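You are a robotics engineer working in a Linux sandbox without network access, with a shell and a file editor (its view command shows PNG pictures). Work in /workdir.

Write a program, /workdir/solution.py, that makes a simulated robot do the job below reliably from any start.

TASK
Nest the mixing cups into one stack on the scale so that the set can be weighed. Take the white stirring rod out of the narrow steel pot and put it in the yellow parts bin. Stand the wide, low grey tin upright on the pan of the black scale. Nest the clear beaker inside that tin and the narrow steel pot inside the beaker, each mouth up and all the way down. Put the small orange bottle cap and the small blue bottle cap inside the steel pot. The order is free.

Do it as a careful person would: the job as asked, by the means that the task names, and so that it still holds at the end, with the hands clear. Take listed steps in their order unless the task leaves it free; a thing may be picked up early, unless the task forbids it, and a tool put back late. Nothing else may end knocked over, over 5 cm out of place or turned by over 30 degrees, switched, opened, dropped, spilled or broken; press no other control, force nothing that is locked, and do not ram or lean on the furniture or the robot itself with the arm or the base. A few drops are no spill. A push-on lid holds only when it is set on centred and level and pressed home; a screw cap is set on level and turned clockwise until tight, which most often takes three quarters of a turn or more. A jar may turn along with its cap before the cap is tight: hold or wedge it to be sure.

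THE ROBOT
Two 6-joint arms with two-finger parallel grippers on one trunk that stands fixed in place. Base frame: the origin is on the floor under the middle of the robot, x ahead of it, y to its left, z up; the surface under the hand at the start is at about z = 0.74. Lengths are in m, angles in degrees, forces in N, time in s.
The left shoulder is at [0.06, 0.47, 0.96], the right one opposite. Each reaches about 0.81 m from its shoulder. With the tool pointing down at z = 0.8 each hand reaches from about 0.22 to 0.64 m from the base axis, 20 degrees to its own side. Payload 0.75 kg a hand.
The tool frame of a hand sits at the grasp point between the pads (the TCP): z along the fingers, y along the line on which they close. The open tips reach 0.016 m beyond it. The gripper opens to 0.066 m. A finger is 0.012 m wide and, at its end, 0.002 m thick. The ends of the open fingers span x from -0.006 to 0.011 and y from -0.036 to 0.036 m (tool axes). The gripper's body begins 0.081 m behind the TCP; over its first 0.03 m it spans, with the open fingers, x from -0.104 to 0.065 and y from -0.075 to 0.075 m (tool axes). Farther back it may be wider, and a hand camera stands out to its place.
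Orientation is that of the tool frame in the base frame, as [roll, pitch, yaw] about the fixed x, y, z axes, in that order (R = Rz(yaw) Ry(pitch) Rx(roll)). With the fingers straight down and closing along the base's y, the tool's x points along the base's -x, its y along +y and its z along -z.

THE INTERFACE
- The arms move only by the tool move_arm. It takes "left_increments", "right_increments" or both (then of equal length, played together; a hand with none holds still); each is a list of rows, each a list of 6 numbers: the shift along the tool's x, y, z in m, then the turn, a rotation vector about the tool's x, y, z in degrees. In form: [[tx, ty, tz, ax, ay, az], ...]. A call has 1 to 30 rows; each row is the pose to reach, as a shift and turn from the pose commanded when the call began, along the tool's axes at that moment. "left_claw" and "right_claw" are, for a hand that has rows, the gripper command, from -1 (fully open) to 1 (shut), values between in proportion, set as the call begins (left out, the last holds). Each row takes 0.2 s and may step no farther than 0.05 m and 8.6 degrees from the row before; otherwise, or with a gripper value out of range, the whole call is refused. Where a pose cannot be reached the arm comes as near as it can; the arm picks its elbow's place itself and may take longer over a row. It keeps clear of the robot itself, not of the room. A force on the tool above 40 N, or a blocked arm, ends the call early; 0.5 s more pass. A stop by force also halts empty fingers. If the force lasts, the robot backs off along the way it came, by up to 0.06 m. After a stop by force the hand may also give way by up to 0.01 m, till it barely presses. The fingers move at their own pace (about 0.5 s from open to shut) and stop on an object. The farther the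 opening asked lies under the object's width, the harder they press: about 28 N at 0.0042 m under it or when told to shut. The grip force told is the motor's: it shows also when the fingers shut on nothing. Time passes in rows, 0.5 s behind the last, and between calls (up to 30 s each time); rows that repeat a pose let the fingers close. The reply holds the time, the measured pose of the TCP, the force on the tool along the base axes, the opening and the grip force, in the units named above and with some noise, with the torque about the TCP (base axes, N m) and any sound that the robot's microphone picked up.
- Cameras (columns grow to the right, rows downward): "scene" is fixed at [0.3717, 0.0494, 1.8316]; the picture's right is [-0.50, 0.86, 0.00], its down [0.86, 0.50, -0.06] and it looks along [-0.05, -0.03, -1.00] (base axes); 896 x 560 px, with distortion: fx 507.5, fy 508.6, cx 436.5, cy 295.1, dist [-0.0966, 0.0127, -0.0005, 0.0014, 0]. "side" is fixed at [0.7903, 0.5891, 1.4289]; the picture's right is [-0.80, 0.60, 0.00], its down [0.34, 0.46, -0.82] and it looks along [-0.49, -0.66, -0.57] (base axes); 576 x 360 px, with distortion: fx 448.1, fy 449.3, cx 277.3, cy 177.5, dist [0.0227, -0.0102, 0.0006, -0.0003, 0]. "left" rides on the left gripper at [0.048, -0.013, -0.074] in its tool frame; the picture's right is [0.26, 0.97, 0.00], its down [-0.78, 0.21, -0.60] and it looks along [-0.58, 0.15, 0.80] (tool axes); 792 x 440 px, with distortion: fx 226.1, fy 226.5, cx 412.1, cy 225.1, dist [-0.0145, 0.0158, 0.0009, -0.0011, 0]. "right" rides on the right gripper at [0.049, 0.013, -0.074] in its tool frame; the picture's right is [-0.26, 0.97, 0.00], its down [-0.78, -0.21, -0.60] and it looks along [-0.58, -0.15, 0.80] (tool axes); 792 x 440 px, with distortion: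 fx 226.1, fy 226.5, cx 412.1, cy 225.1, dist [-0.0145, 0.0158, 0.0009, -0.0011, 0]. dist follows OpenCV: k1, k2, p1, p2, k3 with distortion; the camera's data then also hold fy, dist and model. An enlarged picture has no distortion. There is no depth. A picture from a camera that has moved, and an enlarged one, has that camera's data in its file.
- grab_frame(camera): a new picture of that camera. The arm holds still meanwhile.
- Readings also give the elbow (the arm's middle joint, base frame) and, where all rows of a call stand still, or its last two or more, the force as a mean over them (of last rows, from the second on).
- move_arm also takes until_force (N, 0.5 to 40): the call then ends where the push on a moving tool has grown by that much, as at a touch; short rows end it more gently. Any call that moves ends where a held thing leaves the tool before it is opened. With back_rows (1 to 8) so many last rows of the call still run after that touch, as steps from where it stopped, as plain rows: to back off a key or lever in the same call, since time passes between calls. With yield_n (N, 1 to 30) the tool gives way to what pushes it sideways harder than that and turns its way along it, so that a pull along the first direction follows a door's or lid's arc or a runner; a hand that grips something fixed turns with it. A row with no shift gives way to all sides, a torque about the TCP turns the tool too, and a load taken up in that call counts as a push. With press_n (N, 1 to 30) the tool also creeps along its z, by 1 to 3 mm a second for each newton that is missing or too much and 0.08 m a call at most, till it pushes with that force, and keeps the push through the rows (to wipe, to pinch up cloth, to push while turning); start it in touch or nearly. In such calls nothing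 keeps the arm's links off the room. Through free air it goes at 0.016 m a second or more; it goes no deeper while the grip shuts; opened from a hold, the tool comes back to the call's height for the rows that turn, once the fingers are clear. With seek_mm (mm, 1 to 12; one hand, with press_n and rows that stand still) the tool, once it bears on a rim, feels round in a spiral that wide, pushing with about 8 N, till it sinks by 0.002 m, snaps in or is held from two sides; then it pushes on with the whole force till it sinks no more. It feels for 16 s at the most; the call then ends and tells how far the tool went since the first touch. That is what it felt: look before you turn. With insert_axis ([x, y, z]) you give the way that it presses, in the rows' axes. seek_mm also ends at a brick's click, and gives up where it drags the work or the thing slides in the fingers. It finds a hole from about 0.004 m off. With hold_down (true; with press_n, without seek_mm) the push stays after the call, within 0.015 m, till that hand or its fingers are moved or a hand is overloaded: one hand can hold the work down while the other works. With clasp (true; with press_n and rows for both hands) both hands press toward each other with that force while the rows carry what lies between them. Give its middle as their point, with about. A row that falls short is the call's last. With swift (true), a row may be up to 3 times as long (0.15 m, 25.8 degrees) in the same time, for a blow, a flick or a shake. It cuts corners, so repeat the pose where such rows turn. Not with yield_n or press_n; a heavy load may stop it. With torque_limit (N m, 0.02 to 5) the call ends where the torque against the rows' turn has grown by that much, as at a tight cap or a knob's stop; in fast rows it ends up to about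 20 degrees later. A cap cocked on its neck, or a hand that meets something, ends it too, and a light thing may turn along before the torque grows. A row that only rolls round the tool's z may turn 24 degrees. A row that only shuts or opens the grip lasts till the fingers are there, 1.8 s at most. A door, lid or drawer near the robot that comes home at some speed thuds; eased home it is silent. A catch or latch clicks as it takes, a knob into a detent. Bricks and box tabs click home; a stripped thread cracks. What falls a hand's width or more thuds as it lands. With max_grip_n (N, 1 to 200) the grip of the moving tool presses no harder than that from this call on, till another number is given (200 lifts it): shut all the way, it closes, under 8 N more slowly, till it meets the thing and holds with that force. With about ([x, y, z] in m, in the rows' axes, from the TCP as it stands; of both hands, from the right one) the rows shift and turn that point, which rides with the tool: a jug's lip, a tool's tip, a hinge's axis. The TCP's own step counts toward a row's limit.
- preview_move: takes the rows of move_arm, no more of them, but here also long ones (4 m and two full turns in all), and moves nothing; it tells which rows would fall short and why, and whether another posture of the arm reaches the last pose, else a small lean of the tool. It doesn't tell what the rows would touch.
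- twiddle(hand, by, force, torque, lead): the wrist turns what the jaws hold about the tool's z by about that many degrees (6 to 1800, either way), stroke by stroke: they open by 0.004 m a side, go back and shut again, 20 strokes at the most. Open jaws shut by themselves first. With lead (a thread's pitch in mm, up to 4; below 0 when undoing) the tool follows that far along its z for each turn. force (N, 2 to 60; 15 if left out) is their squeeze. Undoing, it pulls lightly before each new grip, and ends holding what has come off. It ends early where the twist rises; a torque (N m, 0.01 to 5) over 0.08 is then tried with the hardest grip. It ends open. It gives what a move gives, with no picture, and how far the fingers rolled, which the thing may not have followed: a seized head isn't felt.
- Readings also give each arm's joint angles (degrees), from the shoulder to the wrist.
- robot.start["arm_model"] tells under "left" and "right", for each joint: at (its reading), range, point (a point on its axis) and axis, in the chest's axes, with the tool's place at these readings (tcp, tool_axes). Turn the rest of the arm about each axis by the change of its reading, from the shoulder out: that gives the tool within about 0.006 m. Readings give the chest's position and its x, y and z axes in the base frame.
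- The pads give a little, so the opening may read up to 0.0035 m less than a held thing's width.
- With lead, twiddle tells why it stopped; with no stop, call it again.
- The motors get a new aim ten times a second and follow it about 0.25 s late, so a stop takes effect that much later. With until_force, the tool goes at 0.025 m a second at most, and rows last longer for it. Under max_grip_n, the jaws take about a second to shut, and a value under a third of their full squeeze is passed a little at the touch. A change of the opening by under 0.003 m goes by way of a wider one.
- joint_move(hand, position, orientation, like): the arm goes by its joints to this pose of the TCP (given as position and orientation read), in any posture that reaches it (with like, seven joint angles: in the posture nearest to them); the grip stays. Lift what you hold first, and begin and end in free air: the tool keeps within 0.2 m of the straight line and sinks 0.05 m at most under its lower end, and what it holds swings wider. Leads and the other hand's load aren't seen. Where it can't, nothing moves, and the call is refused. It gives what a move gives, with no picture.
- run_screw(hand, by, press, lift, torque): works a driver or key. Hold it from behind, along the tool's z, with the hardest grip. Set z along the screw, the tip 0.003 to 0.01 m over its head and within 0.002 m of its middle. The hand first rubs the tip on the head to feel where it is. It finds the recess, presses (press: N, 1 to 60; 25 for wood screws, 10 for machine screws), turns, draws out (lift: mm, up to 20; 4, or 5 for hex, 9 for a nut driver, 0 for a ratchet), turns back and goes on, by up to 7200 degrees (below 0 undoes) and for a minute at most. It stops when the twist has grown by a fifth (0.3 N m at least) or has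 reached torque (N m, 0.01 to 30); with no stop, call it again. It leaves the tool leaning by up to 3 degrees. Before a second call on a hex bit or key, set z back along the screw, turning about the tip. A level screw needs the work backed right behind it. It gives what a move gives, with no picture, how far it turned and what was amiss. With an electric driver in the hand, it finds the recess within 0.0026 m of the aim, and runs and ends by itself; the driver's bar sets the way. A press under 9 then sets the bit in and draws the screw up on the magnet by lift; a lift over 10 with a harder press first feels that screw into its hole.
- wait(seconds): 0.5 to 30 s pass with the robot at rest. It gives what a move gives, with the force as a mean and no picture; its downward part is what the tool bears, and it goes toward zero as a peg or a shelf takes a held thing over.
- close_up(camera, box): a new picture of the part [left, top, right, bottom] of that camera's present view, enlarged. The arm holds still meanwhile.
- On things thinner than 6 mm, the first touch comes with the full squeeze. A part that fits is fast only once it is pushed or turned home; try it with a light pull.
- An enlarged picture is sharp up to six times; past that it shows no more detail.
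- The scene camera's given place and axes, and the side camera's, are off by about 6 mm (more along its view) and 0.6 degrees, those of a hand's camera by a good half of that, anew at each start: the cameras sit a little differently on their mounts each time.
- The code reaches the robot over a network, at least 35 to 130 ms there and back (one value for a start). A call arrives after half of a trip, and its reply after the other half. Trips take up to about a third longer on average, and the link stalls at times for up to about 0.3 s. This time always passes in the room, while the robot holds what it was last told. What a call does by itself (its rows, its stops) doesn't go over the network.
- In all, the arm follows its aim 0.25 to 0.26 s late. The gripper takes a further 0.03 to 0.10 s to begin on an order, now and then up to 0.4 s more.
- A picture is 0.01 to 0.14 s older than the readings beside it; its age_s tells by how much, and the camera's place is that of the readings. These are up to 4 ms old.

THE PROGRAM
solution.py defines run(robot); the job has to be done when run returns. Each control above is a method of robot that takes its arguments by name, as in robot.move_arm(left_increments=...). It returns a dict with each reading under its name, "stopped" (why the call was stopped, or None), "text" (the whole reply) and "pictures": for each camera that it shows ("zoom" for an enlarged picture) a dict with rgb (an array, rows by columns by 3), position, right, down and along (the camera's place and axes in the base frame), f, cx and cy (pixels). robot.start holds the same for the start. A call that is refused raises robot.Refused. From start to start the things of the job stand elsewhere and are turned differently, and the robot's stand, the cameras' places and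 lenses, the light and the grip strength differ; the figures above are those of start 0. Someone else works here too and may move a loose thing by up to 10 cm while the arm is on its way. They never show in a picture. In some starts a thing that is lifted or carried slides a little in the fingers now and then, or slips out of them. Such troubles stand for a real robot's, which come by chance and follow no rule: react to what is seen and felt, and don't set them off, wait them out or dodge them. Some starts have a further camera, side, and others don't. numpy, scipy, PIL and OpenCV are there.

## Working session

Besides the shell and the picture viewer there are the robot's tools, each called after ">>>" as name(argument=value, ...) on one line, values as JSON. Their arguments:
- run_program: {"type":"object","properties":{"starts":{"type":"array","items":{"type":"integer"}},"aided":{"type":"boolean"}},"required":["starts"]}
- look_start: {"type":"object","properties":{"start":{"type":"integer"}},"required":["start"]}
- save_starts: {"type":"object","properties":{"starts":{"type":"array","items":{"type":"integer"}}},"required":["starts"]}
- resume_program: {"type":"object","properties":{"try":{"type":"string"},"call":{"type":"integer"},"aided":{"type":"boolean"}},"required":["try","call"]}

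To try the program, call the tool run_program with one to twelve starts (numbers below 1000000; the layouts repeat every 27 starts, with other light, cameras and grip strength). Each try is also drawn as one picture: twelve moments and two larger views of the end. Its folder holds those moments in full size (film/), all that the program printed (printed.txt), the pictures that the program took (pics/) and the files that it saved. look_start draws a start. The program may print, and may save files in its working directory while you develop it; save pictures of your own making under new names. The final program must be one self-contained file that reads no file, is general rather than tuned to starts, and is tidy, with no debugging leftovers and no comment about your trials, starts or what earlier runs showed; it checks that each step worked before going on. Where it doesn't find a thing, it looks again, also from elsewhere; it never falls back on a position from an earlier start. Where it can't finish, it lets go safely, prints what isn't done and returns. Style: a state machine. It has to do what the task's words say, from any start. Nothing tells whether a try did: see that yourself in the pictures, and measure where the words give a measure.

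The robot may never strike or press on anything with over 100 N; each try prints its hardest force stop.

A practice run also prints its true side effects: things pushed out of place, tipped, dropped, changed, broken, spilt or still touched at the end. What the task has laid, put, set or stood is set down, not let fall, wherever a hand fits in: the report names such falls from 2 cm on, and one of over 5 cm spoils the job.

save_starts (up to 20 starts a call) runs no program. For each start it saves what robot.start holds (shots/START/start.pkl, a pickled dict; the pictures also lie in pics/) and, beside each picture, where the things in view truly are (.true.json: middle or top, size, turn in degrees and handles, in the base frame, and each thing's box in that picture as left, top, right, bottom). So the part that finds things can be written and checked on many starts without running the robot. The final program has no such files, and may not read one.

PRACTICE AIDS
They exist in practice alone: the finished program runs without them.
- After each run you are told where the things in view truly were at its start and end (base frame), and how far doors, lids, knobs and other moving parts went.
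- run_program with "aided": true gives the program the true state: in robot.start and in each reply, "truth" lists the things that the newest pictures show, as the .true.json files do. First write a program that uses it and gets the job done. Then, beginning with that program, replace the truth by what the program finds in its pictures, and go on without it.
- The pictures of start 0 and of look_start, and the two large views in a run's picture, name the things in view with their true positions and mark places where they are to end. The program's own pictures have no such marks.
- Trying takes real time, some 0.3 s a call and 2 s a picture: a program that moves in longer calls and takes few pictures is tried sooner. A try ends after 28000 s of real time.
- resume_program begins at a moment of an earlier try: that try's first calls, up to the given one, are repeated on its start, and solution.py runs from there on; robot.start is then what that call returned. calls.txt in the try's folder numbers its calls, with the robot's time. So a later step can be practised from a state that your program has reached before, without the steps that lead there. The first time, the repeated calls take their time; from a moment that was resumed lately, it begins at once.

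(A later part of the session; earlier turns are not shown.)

```bash
cd /workdir && grep -B14 -A22 "#210 stopped" runs/030_start81/log.txt | cut -c1-260; grep -B6 -A4 "held thing left" runs/010_start1/printed.txt | cut -c1-400;  grep -B6 -A4 "held thing left" runs/011_start0/printed.txt | cut -c1-400; sed -n 200,216p runs/030_start81/calls.txt
```

```text
   L136 #197 fit_upright orange cap off [ 14.7   4.4 -16.5] lean [-0.  0.] sup 0.25 seen 1.00
   L137 #198 fit_upright orange cap off [ 8.3  2.4 -3.5] lean [ 0. -0.] sup 0.18 seen 1.00
  AT scale [491. -74. 758.] bin [462. 238. 865.] tin [492. -72. 818.] beaker [ 525. -263.  835.] pot [321. 120. 820.] blue cap [321. 120. 760.] orange cap [321. 120. 760.] rod [462. 238. 746.] missing []
PLAN #199 t=228
  ==> ('pot', 'right', 0, 1) host beaker tilt 26 cost 2.9 [ 525.4 -262.9  855. ]
APPROACH #200 t=228 w 0.0122 tip [ 271.1 -390.  1078.1] bias [ 0.  -0.4 -1.1] skew [ 0.9 -0.9 -0.2]
   L138 #203 fit pot off [-0.2  0.9 -1.7] lean [-0.7  0.1] sup 0.86 seen 1.00
   L139 #205 fit pot off [-0.4 -0.1  0.3] lean [-0.  0.] sup 0.93 seen 0.87
GRASP #205 t=239 w 0.0300 tip [295.1 132.3 834.9] bias [ 1.5 -1.4  0.7] skew [ 0.2 -0.8  0.1]
   shut #207 w 0.0030 Fg 24.9 tip [-27.3  14.7 -12. ]
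   L140 #209 measure_load pot off [-1.2  0.7  0.9] lean [1.3 1. ] sup 0.76 seen 0.49
  load [ -2.3 -29.5 -11.4] lean [1.6 1.1] w 0.003
CARRY #209 t=243 w 0.0030 tip [295.  131.9 817.9] bias [ 1.5 -1.4  0.7] skew [ 0.2 -0.8  0.1]
  !! stretch 0.511 F [-9.5, -16.6, -2.9] tip [337.7  38.8 929.3] goal [ 509.9 -326.7  914. ]
  !! #210 stopped in row 12 (right hand): the held thing left the tool; the commanded pose is now the measured one | right joints allow a turn about the tool's z of: [170.0, -170.0] heard: thud stopped in row 12 (right hand): the held thing left the tool; the 
  XX Blocked the right arm stopped: stopped in row 12 (right hand): the held thing left the tool; the commanded pose is now the measured one
RECOVER #210 t=246 w 0.0000 tip [337.7  38.8 929.3] bias [ 1.5 -1.4  0.7] skew [ 0.2 -0.8  0.1]
SURVEY #214 t=255
   L141 #215 confirm scale off [-0.7 -1.3 -4.3] lean [-0. -0.] sup 0.74 seen 1.00
   L142 #215 confirm bin off [0.5 0.2 2.2] lean [-0.  0.] sup 0.61 seen 1.00
   L143 #216 fit_upright tin off [0.7 1.1 3.8] lean [-0. -0.] sup 0.88 seen 1.00
   L144 #217 fit_upright beaker off [-0.6 -1.8 -3.9] lean [0. 0.] sup 0.90 seen 1.00
   L145 #218 fit_upright pot off [  1.3   5.4 -11. ] lean [ 0. -0.] sup 0.16 seen 1.00
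   L146 #219 fit_upright pot off [-4.2  0.3 -6.2] lean [-0. -0.] sup 0.32 seen 1.00
   L147 #220 fit_upright pot off [  2.7  -1.5 -13.7] lean [-0. -0.] sup 0.41 seen 1.00
   L148 #221 fit_upright pot off [-6.6 -0.1 -8.5] lean [0. 0.] sup 0.36 seen 1.00
   L149 #222 fit_upright pot off [ 3.4 11.2 22.5] lean [0. 0.] sup 0.61 seen 1.00
   L150 #223 fit_upright pot off [ 8.5  7.7 -6.7] lean [0. 0.] sup 0.49 seen 1.00
   L151 #224 fit_upright blue cap off [-3.3 -6.9  4.9] lean [-0. -0.] sup 0.08 seen 1.00
   L152 #225 fit_upright blue cap off [-10.9 -13.8  18.1] lean [ 0. -0.] sup 0.12 seen 0.87
   L153 #226 fit_upright orange cap off [ 7.9  0.2 -2.3] lean [ 0. -0.] sup 0.17 seen 1.00
   L154 #231 fit_upright pot off [-4.   0.5 -4.4] lean [-0. -0.] sup 0.32 seen 1.00
   L155 #232 fit_upright pot off [-1.4  3.7  6.5] lean [ 0. -0.] sup 0.46 seen 1.00
   L156 #233 fit_upright pot off [  3.2  -1.  -11.5] lean [-0. -0.] sup 0.43 seen 1.00
   L157 #234 fit_upright pot off [ 3.3 10.9 21.8] lean [0. 0.] sup 0.63 seen 1.00
   L158 #235 fit_upright pot off [  6.7   6.4 -20.6] lean [ 0. -0.] sup 0.50 seen 1.00
   L159 #236 fit_upright blue cap off [-2.3 -5.   9. ] lean [-0.  0.] sup 0.09 seen 1.00
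lab beaker tilt 38
far off [-3.1  3.  -3.2] axis [-0.1 -0.1] sup 0.88 seen 0.95
   mv right [ 425. -196.  850.] err [-0.6 -0.1 -0.7] F [9.1, 5.5, -8.3] q [125.6, -3.0, 4.9]
near off [ 2.  -3.2  2. ] axis [-0.3  0.2] sup 0.86 seen 0.82
   mv right [ 425. -196.  820.] err [-0.2  0.3 -0.3] F [1.8, 1.8, 6.9] q [126.8, -0.8, -1.4]
lifted in tool [ -5.  -33.9 -14.5] moved [ 4.   0.6 -2.5] rot [ 1.3 -0.2 -1. ] sup 0.68 seen 0.38 w 0.0043 33.2
  !! stopped in row 8 (right hand): the held thing left the tool; the commanded pose is now the measured one | right joints allow a turn about the tool's z of: [170.0, -170.0] stopped in row 8 (right hand): the held thing left the tool; the commanded pose is now the measured one
carry stopped in row 8 (right hand): the held thing left the tool; the commanded pose is now the measured one
   mv right [496.  44. 913.] err [1.7 0.2 0.2] F [-16.4, -21.1, -2.7] q [58.4, -11.0, 42.6]
over in tool [  7.2 -35.2 -12.4] moved [12.2 -1.3  2.1] rot [-8.3  8.4  6.5] sup 0.57 seen 0.54 w 0.0 25.7
dest off [-2.3  3.9 -2.7] axis [ 1.9 -1.2] sup 0.81 seen 0.51
Traceback (most recent call last):
cap off [ -1.3 -16.2  -5.5] axis [-4.7 -0.7] sup 0.36 seen 1.00
   mv right [299.   0. 768.] err [ 1.1 -0.2 -1. ] F [1.0, 3.8, 6.5] q [89.8, 0.0, 38.8]
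cap off [ 6.6 -4.2 -1.4] axis [-0.7  0.6] sup 0.47 seen 1.00
   mv right [299.   0. 747.] err [-0.6 -0.3  0.3] F [0.6, 3.2, 5.3] q [90.5, 0.4, 35.9]
cap w 0.0268
  !! stopped in row 10 (right hand): the held thing left the tool; the commanded pose is now the measured one | right joints allow a turn about the tool's z of: [170.0, -170.0] heard: thud stopped in row 10 (right hand): the held thing left the tool; the commanded pose is now the measured one
capdest off [ 9.  -7.7  8.7] axis [1. 4.] sup 0.31 seen 0.91
   mv right [456. -73. 972.] err [0.5 0.5 0.3] F [-10.5, -9.9, -2.0] q [57.7, 5.8, 77.4]
   mv right [456. -73. 941.] err [ 0.2 -0.8 -0.7] F [3.1, 3.5, 5.8] q [62.9, 5.8, 72.3]
lag 0.7093123719666972 [([0.173, 0.043, 0.054], 0, [0.046, 0.062]), ([0.455, -0.047, 0.945], 1, [0.937, 0.953])]
200 230.9 s preview_move
201 232.8 s move_arm
202 237.0 s move_arm
203 237.1 s close_up
204 238.6 s move_arm
205 238.7 s close_up
206 240.4 s move_arm
207 241.8 s move_arm
208 243.2 s move_arm
209 243.2 s close_up
210 246.3 s move_arm
211 247.9 s move_arm
212 249.6 s move_arm
213 251.0 s move_arm
214 254.7 s move_arm
215 254.8 s grab_frame
216 255.5 s close_up
```

>>> run_program(starts=[169,81,1,0,165,167,170,174,178,179,188,184])

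```text
start 169: the program ran to its end; ended at 728 s after 416 calls; force stops 0; side effects: none; picture: runs/036_start169/film.png
truly, at the start (base frame, m): stirring rod middle [0.35, 0.192, 0.816], turned -90.0 degrees; repair kit bin middle [0.502, 0.262, 0.802], turned -7.0 degrees; scrap tin middle [0.386, -0.187, 0.77], turned -58.0 degrees; bench scale pan top [0.518, 0.021, 0.758], turned -90.0 degrees; lab beaker middle [0.533, -0.152, 0.787], turned 56.0 degrees; stirrer pot middle [0.35, 0.211, 0.78], turned -90.0 degrees; lid middle [0.33, 0.091, 0.748], turned -90.0 degrees; lid middle [0.33, -0.039, 0.748], turned -90.0 degrees; bench scale tare button middle [0.414, -0.034, 0.759], slid to -0.0 (shut 0.0, open 0.002); bench scale middle [0.5, 0.021, 0.749], turned -90.0 degrees; barcode scanner middle [0.69, 0.311, 0.836], turned 90.0 degrees; pad of route cards middle [0.37, 0.5, 0.745], turned -90.0 degrees; bore gauge middle [0.68, -0.159, 0.91], turned -90.0 degrees
truly, at the end (base frame, m): stirring rod middle [0.507, 0.257, 0.75], turned -100.0 degrees; repair kit bin middle [0.502, 0.262, 0.802], turned -7.0 degrees; scrap tin middle [0.507, 0.019, 0.788], turned -55.0 degrees; bench scale pan top [0.518, 0.021, 0.758], turned -90.0 degrees; lab beaker middle [0.504, 0.018, 0.809], turned 85.0 degrees; stirrer pot middle [0.504, 0.02, 0.808], turned -108.0 degrees; lid middle [0.512, 0.021, 0.791], turned -72.0 degrees; lid middle [0.499, 0.013, 0.78], turned -86.0 degrees; stator middle [0.5, -0.55, 0.907], turned 95.0 degrees; pad of route cards middle [0.37, 0.5, 0.745], turned -90.0 degrees; sponge middle [0.4, 0.65, 0.756]
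truly, parts that move: bench scale tare button slides from 0 (shut) to 2 (open) mm: -0 at the start, -0 to -0 on the way, -0 at the end; air valve turns from 0 (shut) to 90 (open) degrees: 90 at the start, 90 to 90 on the way, 90 at the end; earthing finger slides from 0 (shut) to 12 (open) mm: 6 at the start, 6 to 6 on the way, 6 at the end
approach: the beaker is not where it was seen
Done: the cups are nested on the scale.

start 81: the program ran to its end; ended at 1019 s after 544 calls; force stops 0; side effects: none; picture: runs/036_start81/film.png
truly, at the start (base frame, m): stirring rod middle [0.319, 0.101, 0.816], turned -90.0 degrees; repair kit bin middle [0.458, 0.24, 0.802], turned -1.0 degrees; scrap tin middle [0.326, -0.236, 0.77], turned -1.0 degrees; bench scale pan top [0.487, -0.07, 0.758], turned -90.0 degrees; lab beaker middle [0.52, -0.26, 0.787], turned -4.0 degrees; stirrer pot middle [0.319, 0.12, 0.78], turned -90.0 degrees; lid middle [0.299, 0.0, 0.748], turned -90.0 degrees; lid middle [0.299, -0.13, 0.748], turned -90.0 degrees; bench scale tare button middle [0.383, -0.125, 0.759], slid to -0.0 (shut 0.0, open 0.002); bench scale middle [0.469, -0.07, 0.749], turned -90.0 degrees
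truly, at the end (base frame, m): stirring rod middle [0.458, 0.235, 0.75], turned -92.0 degrees; repair kit bin middle [0.458, 0.24, 0.802], turned -1.0 degrees; scrap tin middle [0.49, -0.069, 0.788], turned -2.0 degrees; bench scale pan top [0.487, -0.07, 0.758], turned -90.0 degrees; lab beaker middle [0.49, -0.069, 0.809], turned 33.0 degrees; stirrer pot middle [0.492, -0.068, 0.807], turned -83.0 degrees; lid middle [0.49, -0.065, 0.794], turned -73.0 degrees; lid middle [0.491, -0.068, 0.778], turned -71.0 degrees; stator middle [0.5, -0.55, 0.907], turned 95.0 degrees; pad of route cards middle [0.37, 0.5, 0.745], turned -90.0 degrees; bench scale tare button middle [0.383, -0.125, 0.759], slid to -0.0 (shut 0.0, open 0.002); sponge middle [0.4, 0.65, 0.756]
truly, parts that move: bench scale tare button slides from 0 (shut) to 2 (open) mm: -0 at the start, -0 to -0 on the way, -0 at the end; barcode scanner trigger turns from 0 (shut) to 12 (open) degrees: -0 at the start, -0 to -0 on the way, -0 at the end; air valve turns from 0 (shut) to 90 (open) degrees: 90 at the start, 90 to 90 on the way, 90 at the end; earthing finger slides from 0 (shut) to 12 (open) mm: 6 at the start, 6 to 6 on the way, 6 at the end
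Done: the cups are nested on the scale.

start 1: the program ran to its end; ended at 774 s after 429 calls; force stops 0; side effects: none; picture: runs/036_start1/film.png
truly, at the start (base frame, m): stirring rod middle [0.35, 0.189, 0.816], turned -90.0 degrees; repair kit bin middle [0.54, 0.268, 0.802], turned 0.0 degrees; scrap tin middle [0.319, -0.25, 0.77], turned 75.0 degrees; bench scale pan top [0.518, 0.018, 0.758], turned -90.0 degrees; lab beaker middle [0.444, -0.222, 0.787], turned -70.0 degrees; stirrer pot middle [0.35, 0.208, 0.78], turned -90.0 degrees; lid middle [0.33, 0.088, 0.748], turned -90.0 degrees; lid middle [0.33, -0.042, 0.748], turned -90.0 degrees; bench scale tare button middle [0.414, -0.037, 0.759], slid to -0.0 (shut 0.0, open 0.002); bench scale middle [0.5, 0.018, 0.749], turned -90.0 degrees
truly, at the end (base frame, m): stirring rod middle [0.554, 0.263, 0.75], turned 55.0 degrees; repair kit bin middle [0.54, 0.268, 0.802], turned 0.0 degrees; scrap tin middle [0.508, 0.017, 0.788], turned 73.0 degrees; bench scale pan top [0.518, 0.018, 0.758], turned -90.0 degrees; lab beaker middle [0.505, 0.016, 0.809], turned -38.0 degrees; stirrer pot middle [0.507, 0.015, 0.806], turned -103.0 degrees; lid middle [0.502, 0.023, 0.794], turned -96.0 degrees; lid middle [0.503, 0.02, 0.778], turned -85.0 degrees; stator middle [0.5, -0.55, 0.907], turned 95.0 degrees; pad of route cards middle [0.37, 0.5, 0.745], turned -90.0 degrees; sponge middle [0.4, 0.65, 0.756]
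truly, parts that move: bench scale tare button slides from 0 (shut) to 2 (open) mm: -0 at the start, -0 to -0 on the way, -0 at the end; barcode scanner trigger turns from 0 (shut) to 12 (open) degrees: -0 at the start, -0 to -0 on the way, -0 at the end; air valve turns from 0 (shut) to 90 (open) degrees: 90 at the start, 90 to 90 on the way, 90 at the end; earthing finger slides from 0 (shut) to 12 (open) mm: 6 at the start, 6 to 6 on the way, 6 at the end
carry: the right arm stopped: fell short
recover: the right arm does not reach [ 0.3 -0.2  0.8]
recover: the right arm does not reach [ 0.3 -0.2  0.8]
Done: the cups are nested on the scale.

start 0: the program ran to its end; ended at 739 s after 386 calls; force stops 0; side effects: none; picture: runs/036_start0/film.png
truly, at the start (base frame, m): stirring rod middle [0.319, 0.101, 0.816], turned -90.0 degrees; repair kit bin middle [0.458, 0.24, 0.802], turned -1.0 degrees; scrap tin middle [0.326, -0.236, 0.77], turned -1.0 degrees; bench scale pan top [0.487, -0.07, 0.758], turned -90.0 degrees; lab beaker middle [0.52, -0.26, 0.787], turned -4.0 degrees; stirrer pot middle [0.319, 0.12, 0.78], turned -90.0 degrees; lid middle [0.299, 0.0, 0.748], turned -90.0 degrees; lid middle [0.299, -0.13, 0.748], turned -90.0 degrees; bench scale tare button middle [0.383, -0.125, 0.759], slid to -0.0 (shut 0.0, open 0.002); bench scale middle [0.469, -0.07, 0.749], turned -90.0 degrees
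truly, at the end (base frame, m): stirring rod middle [0.458, 0.238, 0.75], turned -91.0 degrees; repair kit bin middle [0.458, 0.24, 0.802], turned -1.0 degrees; scrap tin middle [0.486, -0.069, 0.788], turned -3.0 degrees; bench scale pan top [0.487, -0.07, 0.758], turned -90.0 degrees; lab beaker middle [0.486, -0.07, 0.809], turned 33.0 degrees; stirrer pot middle [0.487, -0.069, 0.806], turned -108.0 degrees; lid middle [0.482, -0.061, 0.794], turned -97.0 degrees; lid middle [0.483, -0.064, 0.778], turned -94.0 degrees; stator middle [0.5, -0.55, 0.907], turned 95.0 degrees; pad of route cards middle [0.37, 0.5, 0.745], turned -90.0 degrees; bench scale tare button middle [0.383, -0.125, 0.759], slid to -0.0 (shut 0.0, open 0.002); sponge middle [0.4, 0.65, 0.756]
truly, parts that move: bench scale tare button slides from 0 (shut) to 2 (open) mm: -0 at the start, -0 to -0 on the way, -0 at the end; barcode scanner trigger turns from 0 (shut) to 12 (open) degrees: -0 at the start, -0 to -0 on the way, -0 at the end; air valve turns from 0 (shut) to 90 (open) degrees: 90 at the start, 90 to 90 on the way, 90 at the end; earthing finger slides from 0 (shut) to 12 (open) mm: 6 at the start, 6 to 6 on the way, 6 at the end
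Done: the cups are nested on the scale.

start 165: the program ran to its end; ended at 875 s after 450 calls; force stops 0; side effects: none; picture: runs/036_start165/film.png
truly, at the start (base frame, m): stirring rod middle [0.4, 0.15, 0.816], turned -90.0 degrees; repair kit bin middle [0.58, 0.277, 0.802], turned -175.0 degrees; scrap tin middle [0.425, -0.235, 0.77], turned 46.0 degrees; bench scale pan top [0.568, -0.021, 0.758], turned -90.0 degrees; lab beaker middle [0.559, -0.299, 0.787], turned 122.0 degrees; stirrer pot middle [0.4, 0.169, 0.78], turned -90.0 degrees; lid middle [0.38, 0.049, 0.748], turned -90.0 degrees; lid middle [0.38, -0.081, 0.748], turned -90.0 degrees; bench scale tare button middle [0.464, -0.076, 0.759], slid to -0.0 (shut 0.0, open 0.002); bench scale middle [0.55, -0.021, 0.749], turned -90.0 degrees; stator middle [0.55, -0.55, 0.907], turned 95.0 degrees
truly, at the end (base frame, m): stirring rod middle [0.591, 0.279, 0.75], turned 101.0 degrees; repair kit bin middle [0.58, 0.277, 0.802], turned -175.0 degrees; scrap tin middle [0.552, -0.014, 0.788], turned 57.0 degrees; bench scale pan top [0.568, -0.021, 0.758], turned -90.0 degrees; lab beaker middle [0.553, -0.015, 0.809], turned 154.0 degrees; stirrer pot middle [0.551, -0.014, 0.807], turned -116.0 degrees; lid middle [0.546, -0.008, 0.795], turned -110.0 degrees; lid middle [0.551, -0.011, 0.779], turned -103.0 degrees; pad of route cards middle [0.42, 0.5, 0.745], turned -90.0 degrees; stator middle [0.55, -0.55, 0.907], turned 95.0 degrees
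truly, parts that move: bench scale tare button slides from 0 (shut) to 2 (open) mm: -0 at the start, -0 to -0 on the way, -0 at the end; barcode scanner trigger turns from 0 (shut) to 12 (open) degrees: -0 at the start, -0 to -0 on the way, -0 at the end; air valve turns from 0 (shut) to 90 (open) degrees: 90 at the start, 90 to 90 on the way, 90 at the end; index button slides from 0 (shut) to 4 (open) mm: -0 at the start, -0 to -0 on the way, -0 at the end; emergency stop slides from 0 (shut) to 8 (open) mm: 0 at the start, 0 to 0 on the way, 0 at the end; call button slides from 0 (shut) to 4 (open) mm: -0 at the start, -0 to -0 on the way, -0 at the end; earthing finger slides from 0 (shut) to 12 (open) mm: 6 at the start, 6 to 6 on the way, 6 at the end
Done: the cups are nested on the scale.

start 167: the program ran to its end; ended at 403 s after 391 calls; force stops 0; side effects: stick pot tipped; picture: runs/036_start167/film.png
truly, at the start (base frame, m): stirring rod middle [0.3, 0.209, 0.816], turned -90.0 degrees; repair kit bin middle [0.456, 0.291, 0.802], turned -21.0 degrees; scrap tin middle [0.263, -0.154, 0.77], turned 149.0 degrees; bench scale pan top [0.468, 0.038, 0.758], turned -90.0 degrees; lab beaker middle [0.399, -0.269, 0.787], turned 119.0 degrees; stirrer pot middle [0.3, 0.228, 0.78], turned -90.0 degrees; lid middle [0.28, 0.108, 0.748], turned -90.0 degrees; lid middle [0.28, -0.022, 0.748], turned -90.0 degrees; bench scale tare button middle [0.364, -0.017, 0.759], slid to -0.0 (shut 0.0, open 0.002); bench scale middle [0.45, 0.038, 0.749], turned -90.0 degrees; bore gauge middle [0.63, -0.142, 0.91], turned -90.0 degrees; stator middle [0.45, -0.5, 0.907], turned 95.0 degrees
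truly, at the end (base frame, m): stirring rod middle [0.454, 0.3, 0.75], turned -107.0 degrees; repair kit bin middle [0.456, 0.291, 0.802], turned -21.0 degrees; scrap tin middle [0.467, 0.047, 0.788], turned 146.0 degrees; bench scale pan top [0.468, 0.038, 0.758], turned -90.0 degrees; lab beaker middle [0.469, 0.048, 0.809], turned 172.0 degrees; stirrer pot middle [0.226, 0.48, 0.771], turned 127.0 degrees; lid middle [0.193, 0.46, 0.757], turned -171.0 degrees; stator middle [0.45, -0.5, 0.907], turned 95.0 degrees; pad of route cards middle [0.322, 0.551, 0.745], turned -89.0 degrees; earthing finger middle [0.571, -0.5, 0.809], slid to 0.006 (shut 0.0, open 0.012); barcode scanner middle [0.64, 0.328, 0.836], turned 90.0 degrees; index button middle [0.545, 0.615, 0.818], slid to -0.0 (shut 0.0, open 0.004)
truly, parts that move: bench scale tare button slides from 0 (shut) to 2 (open) mm: -0 at the start, -0 to -0 on the way, -0 at the end; index button slides from 0 (shut) to 4 (open) mm: -0 at the start, -0 to -0 on the way, -0 at the end; earthing finger slides from 0 (shut) to 12 (open) mm: 6 at the start, 6 to 6 on the way, 6 at the end; barcode scanner trigger turns from 0 (shut) to 12 (open) degrees: -0 at the start, -0 to -0 on the way, -0 at the end; air valve turns from 0 (shut) to 90 (open) degrees: 90 at the start, 90 to 90 on the way, 90 at the end
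Not done: the blue cap is not in its place (pot); the orange cap is not in its place (pot); the pot is not in its place (beaker).

start 170: the program ran to its end; ended at 818 s after 461 calls; force stops 0; side effects: none; picture: runs/036_start170/film.png
truly, at the start (base frame, m): stirring rod middle [0.4, 0.089, 0.816], turned -90.0 degrees; repair kit bin middle [0.529, 0.266, 0.802], turned -97.0 degrees; scrap tin middle [0.406, -0.26, 0.77], turned -126.0 degrees; bench scale pan top [0.568, -0.082, 0.758], turned -90.0 degrees; lab beaker middle [0.573, -0.31, 0.787], turned 118.0 degrees; stirrer pot middle [0.4, 0.108, 0.78], turned -90.0 degrees; lid middle [0.38, -0.012, 0.748], turned -90.0 degrees; lid middle [0.38, -0.142, 0.748], turned -90.0 degrees; bench scale tare button middle [0.464, -0.137, 0.759], slid to -0.0 (shut 0.0, open 0.002); bench scale middle [0.55, -0.082, 0.749], turned -90.0 degrees
truly, at the end (base frame, m): stirring rod middle [0.534, 0.262, 0.75], turned 172.0 degrees; repair kit bin middle [0.529, 0.266, 0.802], turned -97.0 degrees; scrap tin middle [0.555, -0.08, 0.788], turned -116.0 degrees; bench scale pan top [0.568, -0.082, 0.758], turned -90.0 degrees; lab beaker middle [0.556, -0.08, 0.809], turned 158.0 degrees; stirrer pot middle [0.554, -0.08, 0.806], turned -112.0 degrees; lid middle [0.551, -0.078, 0.794], turned -104.0 degrees; lid middle [0.554, -0.079, 0.778], turned -96.0 degrees; pad of route cards middle [0.42, 0.45, 0.745], turned -90.0 degrees; stator middle [0.55, -0.6, 0.907], turned 95.0 degrees; sponge middle [0.45, 0.6, 0.756]
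truly, parts that move: bench scale tare button slides from 0 (shut) to 2 (open) mm: -0 at the start, -0 to -0 on the way, -0 at the end; air valve turns from 0 (shut) to 90 (open) degrees: 90 at the start, 90 to 90 on the way, 90 at the end; index button slides from 0 (shut) to 4 (open) mm: -0 at the start, -0 to -0 on the way, -0 at the end; call button slides from 0 (shut) to 4 (open) mm: -0 at the start, -0 to -0 on the way, -0 at the end; emergency stop slides from 0 (shut) to 8 (open) mm: 0 at the start, 0 to 0 on the way, 0 at the end; earthing finger slides from 0 (shut) to 12 (open) mm: 6 at the start, 6 to 6 on the way, 6 at the end
Done: the cups are nested on the scale.

start 174: the program ran to its end; ended at 708 s after 416 calls; force stops 0; side effects: none; picture: runs/036_start174/film.png
truly, at the start (base frame, m): stirring rod middle [0.366, 0.101, 0.816], turned -90.0 degrees; repair kit bin middle [0.522, 0.205, 0.802], turned -163.0 degrees; scrap tin middle [0.373, -0.295, 0.77], turned 90.0 degrees; bench scale pan top [0.534, -0.07, 0.758], turned -90.0 degrees; lab beaker middle [0.516, -0.238, 0.787], turned 83.0 degrees; stirrer pot middle [0.366, 0.12, 0.78], turned -90.0 degrees; lid middle [0.346, 0.0, 0.748], turned -90.0 degrees; lid middle [0.346, -0.13, 0.748], turned -90.0 degrees; bench scale tare button middle [0.43, -0.125, 0.759], slid to -0.0 (shut 0.0, open 0.002); bench scale middle [0.516, -0.07, 0.749], turned -90.0 degrees; barcode scanner middle [0.706, 0.22, 0.836], turned 90.0 degrees
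truly, at the end (base frame, m): stirring rod middle [0.51, 0.197, 0.75], turned 99.0 degrees; repair kit bin middle [0.522, 0.205, 0.802], turned -163.0 degrees; scrap tin middle [0.53, -0.066, 0.788], turned 100.0 degrees; bench scale pan top [0.534, -0.07, 0.758], turned -90.0 degrees; lab beaker middle [0.531, -0.067, 0.809], turned 112.0 degrees; stirrer pot middle [0.53, -0.065, 0.807], turned -107.0 degrees; lid middle [0.528, -0.063, 0.795], turned -91.0 degrees; lid middle [0.531, -0.061, 0.779], turned -89.0 degrees; stator middle [0.55, -0.55, 0.907], turned 95.0 degrees; pad of route cards middle [0.42, 0.5, 0.745], turned -90.0 degrees
truly, parts that move: bench scale tare button slides from 0 (shut) to 2 (open) mm: -0 at the start, -0 to -0 on the way, -0 at the end; barcode scanner trigger turns from 0 (shut) to 12 (open) degrees: -0 at the start, -0 to -0 on the way, -0 at the end; air valve turns from 0 (shut) to 90 (open) degrees: 90 at the start, 90 to 90 on the way, 90 at the end; index button slides from 0 (shut) to 4 (open) mm: -0 at the start, -0 to -0 on the way, -0 at the end
Done: the cups are nested on the scale.

start 178: the program ran to its end; ended at 757 s after 425 calls; force stops 0; side effects: none; picture: runs/036_start178/film.png
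truly, at the start (base frame, m): stirring rod middle [0.35, 0.221, 0.816], turned -90.0 degrees; repair kit bin middle [0.473, 0.277, 0.802], turned -2.0 degrees; scrap tin middle [0.327, -0.262, 0.77], turned -66.0 degrees; bench scale pan top [0.518, 0.05, 0.758], turned -90.0 degrees; lab beaker middle [0.495, -0.175, 0.787], turned -95.0 degrees; stirrer pot middle [0.35, 0.24, 0.78], turned -90.0 degrees; lid middle [0.33, 0.12, 0.748], turned -90.0 degrees; lid middle [0.33, -0.01, 0.748], turned -90.0 degrees; bench scale tare button middle [0.414, -0.005, 0.759], slid to -0.0 (shut 0.0, open 0.002); bench scale middle [0.5, 0.05, 0.749], turned -90.0 degrees
truly, at the end (base frame, m): stirring rod middle [0.475, 0.282, 0.75], turned 89.0 degrees; repair kit bin middle [0.473, 0.277, 0.802], turned -2.0 degrees; scrap tin middle [0.502, 0.049, 0.788], turned -23.0 degrees; bench scale pan top [0.518, 0.05, 0.758], turned -90.0 degrees; lab beaker middle [0.502, 0.051, 0.809], turned -65.0 degrees; stirrer pot middle [0.503, 0.049, 0.807], turned -103.0 degrees; lid middle [0.499, 0.051, 0.795], turned -90.0 degrees; lid middle [0.501, 0.052, 0.779], turned -81.0 degrees; stator middle [0.5, -0.5, 0.907], turned 95.0 degrees; pad of route cards middle [0.37, 0.55, 0.745], turned -90.0 degrees
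truly, parts that move: bench scale tare button slides from 0 (shut) to 2 (open) mm: -0 at the start, -0 to -0 on the way, -0 at the end; barcode scanner trigger turns from 0 (shut) to 12 (open) degrees: -0 at the start, -0 to -0 on the way, -0 at the end; air valve turns from 0 (shut) to 90 (open) degrees: 90 at the start, 90 to 90 on the way, 90 at the end; earthing finger slides from 0 (shut) to 12 (open) mm: 6 at the start, 6 to 6 on the way, 6 at the end
Done: the cups are nested on the scale.

start 179: the program ran to its end; ended at 1029 s after 512 calls; force stops 0; side effects: stick pot tipped; hardener/cap on the floor; stick pot on the floor; picture: runs/036_start179/film.png
truly, at the start (base frame, m): stirring rod middle [0.356, 0.101, 0.816], turned -90.0 degrees; repair kit bin middle [0.478, 0.272, 0.802], turned -104.0 degrees; scrap tin middle [0.398, -0.292, 0.77], turned 5.0 degrees; bench scale pan top [0.524, -0.07, 0.758], turned -90.0 degrees; lab beaker middle [0.517, -0.228, 0.787], turned 34.0 degrees; stirrer pot middle [0.356, 0.12, 0.78], turned -90.0 degrees; lid middle [0.336, 0.0, 0.748], turned -90.0 degrees; lid middle [0.336, -0.13, 0.748], turned -90.0 degrees; bench scale tare button middle [0.42, -0.125, 0.759], slid to -0.0 (shut 0.0, open 0.002); bench scale middle [0.506, -0.07, 0.749], turned -90.0 degrees
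truly, at the end (base frame, m): stirring rod middle [0.478, 0.289, 0.75], turned 143.0 degrees; repair kit bin middle [0.478, 0.272, 0.802], turned -104.0 degrees; scrap tin middle [0.523, -0.068, 0.788], turned 19.0 degrees; bench scale pan top [0.524, -0.07, 0.758], turned -90.0 degrees; lab beaker middle [0.522, -0.068, 0.809], turned 56.0 degrees; stirrer pot middle [-0.175, 1.643, 0.04], turned 72.0 degrees; lid middle [0.519, -0.07, 0.774], turned -96.0 degrees; lid middle [-0.364, 2.086, 0.008], turned 179.0 degrees; stator middle [0.55, -0.55, 0.907], turned 95.0 degrees; pad of route cards middle [0.42, 0.5, 0.745], turned -90.0 degrees; bench scale tare button middle [0.42, -0.125, 0.759], slid to -0.0 (shut 0.0, open 0.002)
truly, parts that move: bench scale tare button slides from 0 (shut) to 2 (open) mm: -0 at the start, -0 to -0 on the way, -0 at the end; air valve turns from 0 (shut) to 90 (open) degrees: 90 at the start, 90 to 90 on the way, 90 at the end; index button slides from 0 (shut) to 4 (open) mm: -0 at the start, -0 to -0 on the way, -0 at the end; earthing finger slides from 0 (shut) to 12 (open) mm: 6 at the start, 6 to 6 on the way, 6 at the end
press: the pot does not slide down the beaker
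press: the pot does not slide down the beaker
press: the pot does not slide down the beaker
press: the pot does not slide down the beaker
press: the pot does not slide down the beaker
press: the pot does not slide down the beaker
press: the pot does not slide down the beaker
Not done: the pot is not in its place (beaker).

start 188: the program ran to its end; ended at 711 s after 405 calls; force stops 0; side effects: none; picture: runs/036_start188/film.png
truly, at the start (base frame, m): stirring rod middle [0.4, 0.138, 0.816], turned -90.0 degrees; repair kit bin middle [0.562, 0.209, 0.802], turned -14.0 degrees; scrap tin middle [0.434, -0.32, 0.77], turned 164.0 degrees; bench scale pan top [0.568, -0.033, 0.758], turned -90.0 degrees; lab beaker middle [0.434, -0.184, 0.787], turned -155.0 degrees; stirrer pot middle [0.4, 0.157, 0.78], turned -90.0 degrees; lid middle [0.38, 0.037, 0.748], turned -90.0 degrees; lid middle [0.38, -0.093, 0.748], turned -90.0 degrees; bench scale tare button middle [0.464, -0.088, 0.759], slid to -0.0 (shut 0.0, open 0.002); bench scale middle [0.55, -0.033, 0.749], turned -90.0 degrees
truly, at the end (base frame, m): stirring rod middle [0.577, 0.202, 0.75], turned -82.0 degrees; repair kit bin middle [0.562, 0.209, 0.802], turned -14.0 degrees; scrap tin middle [0.558, -0.033, 0.788], turned 180.0 degrees; bench scale pan top [0.568, -0.033, 0.758], turned -90.0 degrees; lab beaker middle [0.558, -0.032, 0.809], turned -137.0 degrees; stirrer pot middle [0.556, -0.033, 0.806], turned -98.0 degrees; lid middle [0.557, -0.03, 0.794], turned -86.0 degrees; lid middle [0.555, -0.026, 0.778], turned -76.0 degrees; pad of route cards middle [0.42, 0.45, 0.745], turned -90.0 degrees; stator middle [0.55, -0.6, 0.907], turned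 95.0 degrees; sponge middle [0.45, 0.6, 0.756]
truly, parts that move: bench scale tare button slides from 0 (shut) to 2 (open) mm: -0 at the start, -0 to -0 on the way, -0 at the end; air valve turns from 0 (shut) to 90 (open) degrees: 90 at the start, 90 to 90 on the way, 90 at the end; index button slides from 0 (shut) to 4 (open) mm: -0 at the start, -0 to -0 on the way, -0 at the end; emergency stop slides from 0 (shut) to 8 (open) mm: 0 at the start, 0 to 0 on the way, 0 at the end; earthing finger slides from 0 (shut) to 12 (open) mm: 6 at the start, 6 to 6 on the way, 6 at the end; barcode scanner trigger turns from 0 (shut) to 12 (open) degrees: -0 at the start, -0 to -0 on the way, -0 at the end
Done: the cups are nested on the scale.

start 184: the program ran to its end; ended at 327 s after 289 calls; force stops 0; side effects: stick pot is still touched; picture: runs/036_start184/film.png
truly, at the start (base frame, m): stirring rod middle [0.339, 0.101, 0.816], turned -90.0 degrees; repair kit bin middle [0.517, 0.219, 0.802], turned 3.0 degrees; scrap tin middle [0.378, -0.294, 0.77], turned 2.0 degrees; bench scale pan top [0.507, -0.07, 0.758], turned -90.0 degrees; lab beaker middle [0.519, -0.308, 0.787], turned -139.0 degrees; stirrer pot middle [0.339, 0.12, 0.78], turned -90.0 degrees; lid middle [0.319, 0.0, 0.748], turned -90.0 degrees; lid middle [0.319, -0.13, 0.748], turned -90.0 degrees; stator middle [0.45, -0.55, 0.907], turned 95.0 degrees; bore gauge middle [0.669, -0.25, 0.91], turned -90.0 degrees; bench scale tare button middle [0.403, -0.125, 0.759], slid to -0.0 (shut 0.0, open 0.002); earth lead middle [0.706, -0.419, 0.75]; bench scale middle [0.489, -0.07, 0.749], turned -90.0 degrees
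truly, at the end (base frame, m): stirring rod middle [0.5, 0.218, 0.75], turned -76.0 degrees; repair kit bin middle [0.517, 0.219, 0.802], turned 3.0 degrees; scrap tin middle [0.507, -0.066, 0.788], turned 18.0 degrees; bench scale pan top [0.507, -0.07, 0.758], turned -90.0 degrees; lab beaker middle [0.507, -0.066, 0.809], turned -114.0 degrees; stirrer pot middle [0.262, 0.389, 1.052], turned -63.0 degrees; lid middle [0.26, 0.393, 1.04], turned -51.0 degrees; stator middle [0.45, -0.55, 0.907], turned 95.0 degrees; pad of route cards middle [0.32, 0.5, 0.745], turned -90.0 degrees; index button middle [0.545, 0.565, 0.818], slid to -0.0 (shut 0.0, open 0.004); sponge middle [0.35, 0.65, 0.756]; bench scale tare button middle [0.403, -0.125, 0.759], slid to -0.0 (shut 0.0, open 0.002); earthing finger middle [0.571, -0.55, 0.809], slid to 0.006 (shut 0.0, open 0.012)
truly, parts that move: bench scale tare button slides from 0 (shut) to 2 (open) mm: -0 at the start, -0 to -0 on the way, -0 at the end; index button slides from 0 (shut) to 4 (open) mm: -0 at the start, -0 to -0 on the way, -0 at the end; earthing finger slides from 0 (shut) to 12 (open) mm: 6 at the start, 6 to 6 on the way, 6 at the end; air valve turns from 0 (shut) to 90 (open) degrees: 90 at the start, 90 to 90 on the way, 90 at the end; emergency stop slides from 0 (shut) to 8 (open) mm: 0 at the start, 0 to 0 on the way, 0 at the end; barcode scanner trigger turns from 0 (shut) to 12 (open) degrees: -0 at the start, -0 to -0 on the way, -0 at the end
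Not done: the blue cap is not in its place (pot); the orange cap is not in its place (pot); the pot is not in its place (beaker).
```

```bash
cd /workdir; for s in 184 167; do echo == $s; awk '/==> \(.blue/{c++} c>=1' runs/036_start$s/log.txt | grep -v "^   L.*fit_upright" | head -48 | cut -c1-400; done
```

```text
== 184
  ==> ('blue cap', 'left', 0, 0) host pot tilt 28 cost 3.2 [341.1 124.5 822. ]
APPROACH #67 t=87 real 238 w 0.0197 tip [ 273.9  395.6 1080.8] bias [2.8 6.  1.5] skew [ 1.1 -1.3 -0.5]
   L037 #70 fit blue cap off [-2.7 -5.8  4.5] lean [0. 0.] sup 0.76 seen 1.00
   L038 #72 fit blue cap off [-1.1  1.6 -1.1] lean [-0.  0.] sup 0.84 seen 1.00
GRASP #72 t=98 real 251 w 0.0559 tip [ 324.1 -132.5  770.5] bias [ 6.7 10.2 -1.8] skew [ 1.1 -1.3 -0.5]
   shut #75 w 0.0343 Fg 32.8 tip [ -0.2  -1.4 -10.3]
  load [-3.   0.3 -9.3] lean [ 0.3 -0.5] w 0.0343
CARRY #76 t=104 real 261 w 0.0343 tip [ 321.5 -129.   759.6] bias [ 6.7 10.2 -1.8] skew [ 1.1 -1.3 -0.5]
ALIGN #77 t=109 real 271 w 0.0343 tip [342.8 121.6 838.7] bias [ 6.7 10.2 -1.8] skew [ 1.1 -1.3 -0.5]
   L039 #78 fit pot off [ 2.1 -1.2 -0.1] lean [-0.7  2. ] sup 0.83 seen 0.75
  load [-3.   0.3 -9.3] lean [ 0.3 -1.5] w 0.0343
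LOWER #78 t=109 real 275 w 0.0343 tip [340.9 122.1 838.8] bias [ 4.8 10.7 -1.7] skew [ 0.6  0.7 -0.2]
   creep #88 True 0.7,-0.8,18.7/2 0.9,-0.8,16.2/1 0.8,-0.6,14.2/1 0.5,-0.1,12.1/1 0.3,0.6,9.9/1 0.4,0.3,7.8/1 0.4,0.4,6.3/1 0.2,0.4,3.3/0 0.7,-0.1,1.8/1 end [-0.4 -0.4 -0.3] F [1.9, 0.0, 6.6]
   sink #89 4.7 lag 1.4 side [ 0.  -0.3] F [1.7, -2.4, 6.2] w 0.0343 
RELEASE #89 t=123 real 299 w 0.0343 tip [341.5 122.  813.8] bias [ 4.8 10.7 -1.7] skew [ 0.6  0.7 -0.2]
   peer #92 blue cap 0.96
SURVEY #94 t=132 real 319
   L040 #95 confirm scale off [-0.   0.   0.1] lean [0. 0.] sup 0.97 seen 1.00
   L041 #95 confirm bin off [-0.3 -0.1  3.9] lean [-0. -0.] sup 0.91 seen 1.00
  AT scale [511. -68. 758.] bin [521. 224. 865.] tin [511. -63. 818.] beaker [ 523. -309.  835.] pot [340. 125. 820.] blue cap [340. 125. 760.] orange cap [321.   2. 756.] rod [521. 224. 746.] missing []
PLAN #100 t=132 real 339
  ==> ('orange cap', 'left', 0, 0) host pot tilt 12 cost 0.0 [340.  124.7 822. ]
APPROACH #101 t=132 real 340 w 0.0402 tip [ 273.5  398.6 1078.4] bias [ 4.2  8.9 -0.7] skew [ 1.1 -1.3 -0.5]
   L046 #104 fit orange cap off [ 3.6 -2.8 -1. ] lean [ 0. -0.] sup 0.75 seen 1.00
   L047 #107 fit orange cap off [-2.2  1.5 -0.1] lean [ 0. -0.] sup 0.86 seen 1.00
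GRASP #107 t=143 real 353 w 0.0564 tip [324.2  -1.1 771.1] bias [ 2.8 10.2  0.5] skew [ 1.1 -1.3 -0.5]
   mv [-1.1 -0.1  1.4] [-1.7  0.9 -2.1] [ 1.  -3.4  1.4] [ 0.   0.4 -0.6] q [ 0.  43.1 -0.2]
   shut #112 w 0.0343 Fg 33.0 tip [ 0.3 -0.3 -9.7]
  load [-1.5 -0.4 -9.5] lean [ 0.4 -0.5] w 0.0343
CARRY #113 t=151 real 365 w 0.0343 tip [321.5   2.2 764.3] bias [ 2.8 10.2  0.5] skew [ 1.1 -1.3 -0.5]
ALIGN #114 t=155 real 372 w 0.0343 tip [338.4 126.4 833.7] bias [ 2.8 10.2  0.5] skew [ 1.1 -1.3 -0.5]
   L048 #115 fit pot off [1.2 1.2 1. ] lean [-1.5  1.4] sup 0.82 seen 0.64
  load [-1.5 -0.4 -9.5] lean [ 1.4 -1.2] w 0.0343
LOWER #115 t=155 real 375 w 0.0343 tip [337.5 124.9 832.8] bias [ 2.   8.7 -0.5] skew [ 1.4  0.7 -0.5]
   creep #121 False -0.5,-0.2,19.9/3 -0.3,-0.3,20.0/5 0.7,-1.4,20.3/7 1.6,-2.2,20.5/10 1.2,-1.3,19.0/10 end [ 0.9 -0.8 18. ] F [5.3, -7.4, 0.9]
   L049 #123 fit pot off [-0.1 -0.3  0.4] lean [0. 0.] sup 0.84 seen 0.69
   creep #136 True -0.4,1.4,16.1/-1 0.5,0.8,15.2/0 1.0,0.0,13.1/0 1.3,-0.5,11.7/1 2.7,-1.8,11.7/3 2.4,-1.8,10.0/3 1.2,-0.5,7.6/3 0.6,-0.1,5.4/2 0.0,-0.7,3.3/2 0.1,-0.9,1.6/3 -0.1,-0.7,1.2/3 0.1,-0.8,1.0/4 end [-0.1 -0.5 -0.5] F [2.2, -3.7, 5.7]
   sink #137 4.5 lag -3.5 side [-2.7  3.9] F [2.1, -2.9, 5.7] w 0.0343 
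RELEASE #137 t=181 real 425 w 0.0343 tip [339.8 125.4 808.9] bias [ 2.   9.  -0.8] skew [ 1.4  0.7 -0.5]
   peer #140 orange cap 0.42
SURVEY #142 t=190 real 448
   L050 #143 confirm scale off [-0.   0.   0.1] lean [0. 0.] sup 0.97 seen 1.00
   L051 #143 confirm bin off [-0.3 -0.2  3.8] lean [-0. -0.] sup 0.92 seen 1.00
  AT scale [511. -68. 758.] bin [521. 224. 865.] tin [511. -63. 818.] beaker [ 523. -309.  835.] rod [521. 224. 746.] missing ['pot', 'blue cap', 'orange cap']
PLAN #196 t=233 real 655
  ==> ('beaker', 'right', 0, 1) host tin tilt 22 cost 1.4 [511.2 -62.9 857. ]
APPROACH #197 t=233 real 656 w 0.0143 tip [ 268.4 -395.7 1080.2] bias [ 0.1 -5.5  0.9] skew [-3.2 -1.6  0.8]
   L090 #200 fit beaker off [-2.6 -0.6 -0.5] lean [-1.8 -0.4] sup 0.81 seen 1.00
== 167
  ==> ('blue cap', 'left', 0, 0) host pot tilt 12 cost 0.0 [289.1 253.9 822. ]
APPROACH #84 t=93 real 288 w 0.0197 tip [ 265.1  417.  1081.2] bias [-5.  25.2  1. ] skew [ 2.2 -1.  -0.9]
   L037 #87 fit blue cap off [-1.9  0.5 -2.6] lean [-0.  0.] sup 0.73 seen 1.00
   L038 #89 fit blue cap off [0.4 2.1 0.4] lean [-0.  0.] sup 0.82 seen 1.00
GRASP #89 t=104 real 301 w 0.0557 tip [276.3  -6.1 768.8] bias [-3.5 22.6  3.2] skew [ 2.2 -1.  -0.9]
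   shut #91 w 0.0343 Fg 32.7 tip [ 0.6 -1.4 -8.5]
  load [-0.2 -0.1 -8.4] lean [ 0.2 -0.5] w 0.0343
CARRY #92 t=108 real 307 w 0.0343 tip [277.1  -4.7 761.3] bias [-3.5 22.6  3.2] skew [ 2.2 -1.  -0.9]
ALIGN #93 t=114 real 319 w 0.0343 tip [289.1 253.7 837.9] bias [-3.5 22.6  3.2] skew [ 2.2 -1.  -0.9]
   L039 #94 fit pot off [ 3.8 -4.4  3.3] lean [-0.6  1.6] sup 0.88 seen 0.62
  load [-0.2 -0.1 -8.4] lean [ 0.5 -1.6] w 0.0343
LOWER #94 t=114 real 322 w 0.0343 tip [285.5 257.7 834.8] bias [-7.1 26.6  0.1] skew [ 1.6  0.5 -0.8]
   creep #106 True 1.4,-0.6,17.0/0 2.4,-1.5,17.1/2 3.2,-2.0,16.0/3 3.3,-2.2,15.0/4 1.9,-0.8,13.0/4 1.4,-0.8,10.6/4 0.8,-0.7,9.8/5 0.2,-0.5,7.8/5 0.0,0.0,5.5/4 -0.1,0.0,3.0/4 0.2,-0.5,0.9/4 end [-0.1 -0.4  0.6] F [1.4, -2.1, 7.5]
   sink #107 5.5 lag -3.6 side [-5.   4.1] F [2.0, -1.7, 7.1] w 0.0343 
RELEASE #107 t=130 real 361 w 0.0343 tip [285.  256.3 810.2] bias [-7.1 26.6  0.1] skew [ 1.6  0.5 -0.8]
   peer #110 blue cap 0.68
SURVEY #112 t=137 real 372
   L040 #113 confirm scale off [-1.  -1.2  4.4] lean [-0. -0.] sup 0.92 seen 1.00
   L041 #113 confirm bin off [-0.9 -2.   4.5] lean [-0. -0.] sup 0.75 seen 1.00
  AT scale [466.  61. 758.] bin [453. 323. 865.] tin [467.  68. 818.] beaker [ 399. -251.  835.] pot [284. 258. 820.] blue cap [284. 258. 760.] orange cap [275. 129. 756.] rod [453. 323. 746.] missing []
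PLAN #119 t=137 real 395
  ==> ('orange cap', 'left', 0, 0) host pot tilt 12 cost 0.0 [284.  257.5 822. ]
APPROACH #120 t=137 real 396 w 0.0403 tip [ 265.1  414.5 1080.3] bias [-4.  25.   2.3] skew [ 2.2 -1.  -0.9]
   L047 #123 fit orange cap off [ 1.4 -2.2 -0.1] lean [-0.  0.] sup 0.75 seen 1.00
   L048 #125 fit orange cap off [ 0.4  1.9 -0. ] lean [-0.  0.] sup 0.85 seen 1.00
GRASP #125 t=147 real 410 w 0.0564 tip [274.7 126.7 772.6] bias [-5.8 25.3  2.4] skew [ 2.2 -1.  -0.9]
   mv [0.4 0.4 1.6] [ 0.7  1.1 -0.7] [ 0.5  0.9 -1.4] [0.5 0.4 0.3] q [-0.3 26.9  0.3]
   shut #130 w 0.0346 Fg 33.6 tip [ 1.  -1.  -8.3]
  load [-0.9 -1.  -8.7] lean [-0.2  0.7] w 0.0346
CARRY #131 t=154 real 421 w 0.0346 tip [275.2 128.  764.6] bias [-5.8 25.3  2.4] skew [ 2.2 -1.  -0.9]
ALIGN #132 t=159 real 428 w 0.0346 tip [285.3 256.9 837.5] bias [-5.8 25.3  2.4] skew [ 2.2 -1.  -0.9]
   L049 #133 fit pot off [ 1.3 -1.7  2.4] lean [-0.6  1.4] sup 0.92 seen 0.65
  load [-0.9 -1.  -8.7] lean [ 0.5 -1.5] w 0.0346
LOWER #133 t=159 real 430 w 0.0346 tip [284.2 258.2 835.1] bias [-7.  26.6  0.1] skew [ 1.7  0.4 -0.8]
   creep #148 True 1.2,0.8,16.3/-1 1.8,0.3,16.7/2 1.5,-0.1,15.9/3 1.3,-0.4,15.5/4 0.2,0.1,14.0/5 0.3,-0.5,13.9/7 0.6,-1.1,13.2/8 0.6,-1.0,11.3/8 0.2,-0.1,9.9/9 0.4,-0.5,7.8/9 0.3,-0.7,5.8/9 0.4,-0.7,4.2/9 0.4,-0.5,2.3/9 -0.1,0.2,0.7/9 end [-0.7  0.4 -0.1] F [3.3, -1.4, 7.3]
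   sink #149 4.9 lag -6.2 side [-3.1  3.6] F [-9.9, 11.5, 15.6] w 0.0343 
RELEASE #149 t=178 real 467 w 0.0343 tip [281.4 261.2 807.1] bias [-7.  26.6  0.1] skew [ 1.7  0.4 -0.8]
   peer #152 orange cap 0.82
SURVEY #154 t=190 real 497
   L050 #155 confirm scale off [-1.  -1.2  4.5] lean [-0. -0.] sup 0.92 seen 1.00
   L051 #155 confirm bin off [-1.  -2.2  4.4] lean [-0. -0.] sup 0.75 seen 1.00
  AT scale [466.  61. 758.] bin [453. 323. 865.] tin [467.  68. 818.] beaker [ 399. -251.  835.] rod [453. 323. 746.] missing ['pot', 'blue cap', 'orange cap']
PLAN #211 t=233 real 698
  ==> ('beaker', 'right', 0, 1) host None tilt 10 cost 0.4 [280. -50. 835.]
APPROACH #218 t=233 real 709 w 0.0144 tip [ 274.1 -373.6 1078.2] bias [ 3.5 15.6 -2.6] skew [-2.2  0.6  1.1]
   L093 #221 fit beaker off [ 4.5  6.2 -3.7] lean [-0.1 -0.9] sup 0.84 seen 0.87
   L094 #223 fit beaker off [ 1.4 -1.3  0.8] lean [-0.   0.3] sup 0.88 seen 0.81
GRASP #223 t=242 real 727 w 0.0343 tip [ 378.2 -221.5  849.2] bias [-2.2 11.7  0.3] skew [-1.8  1.   1. ]
```

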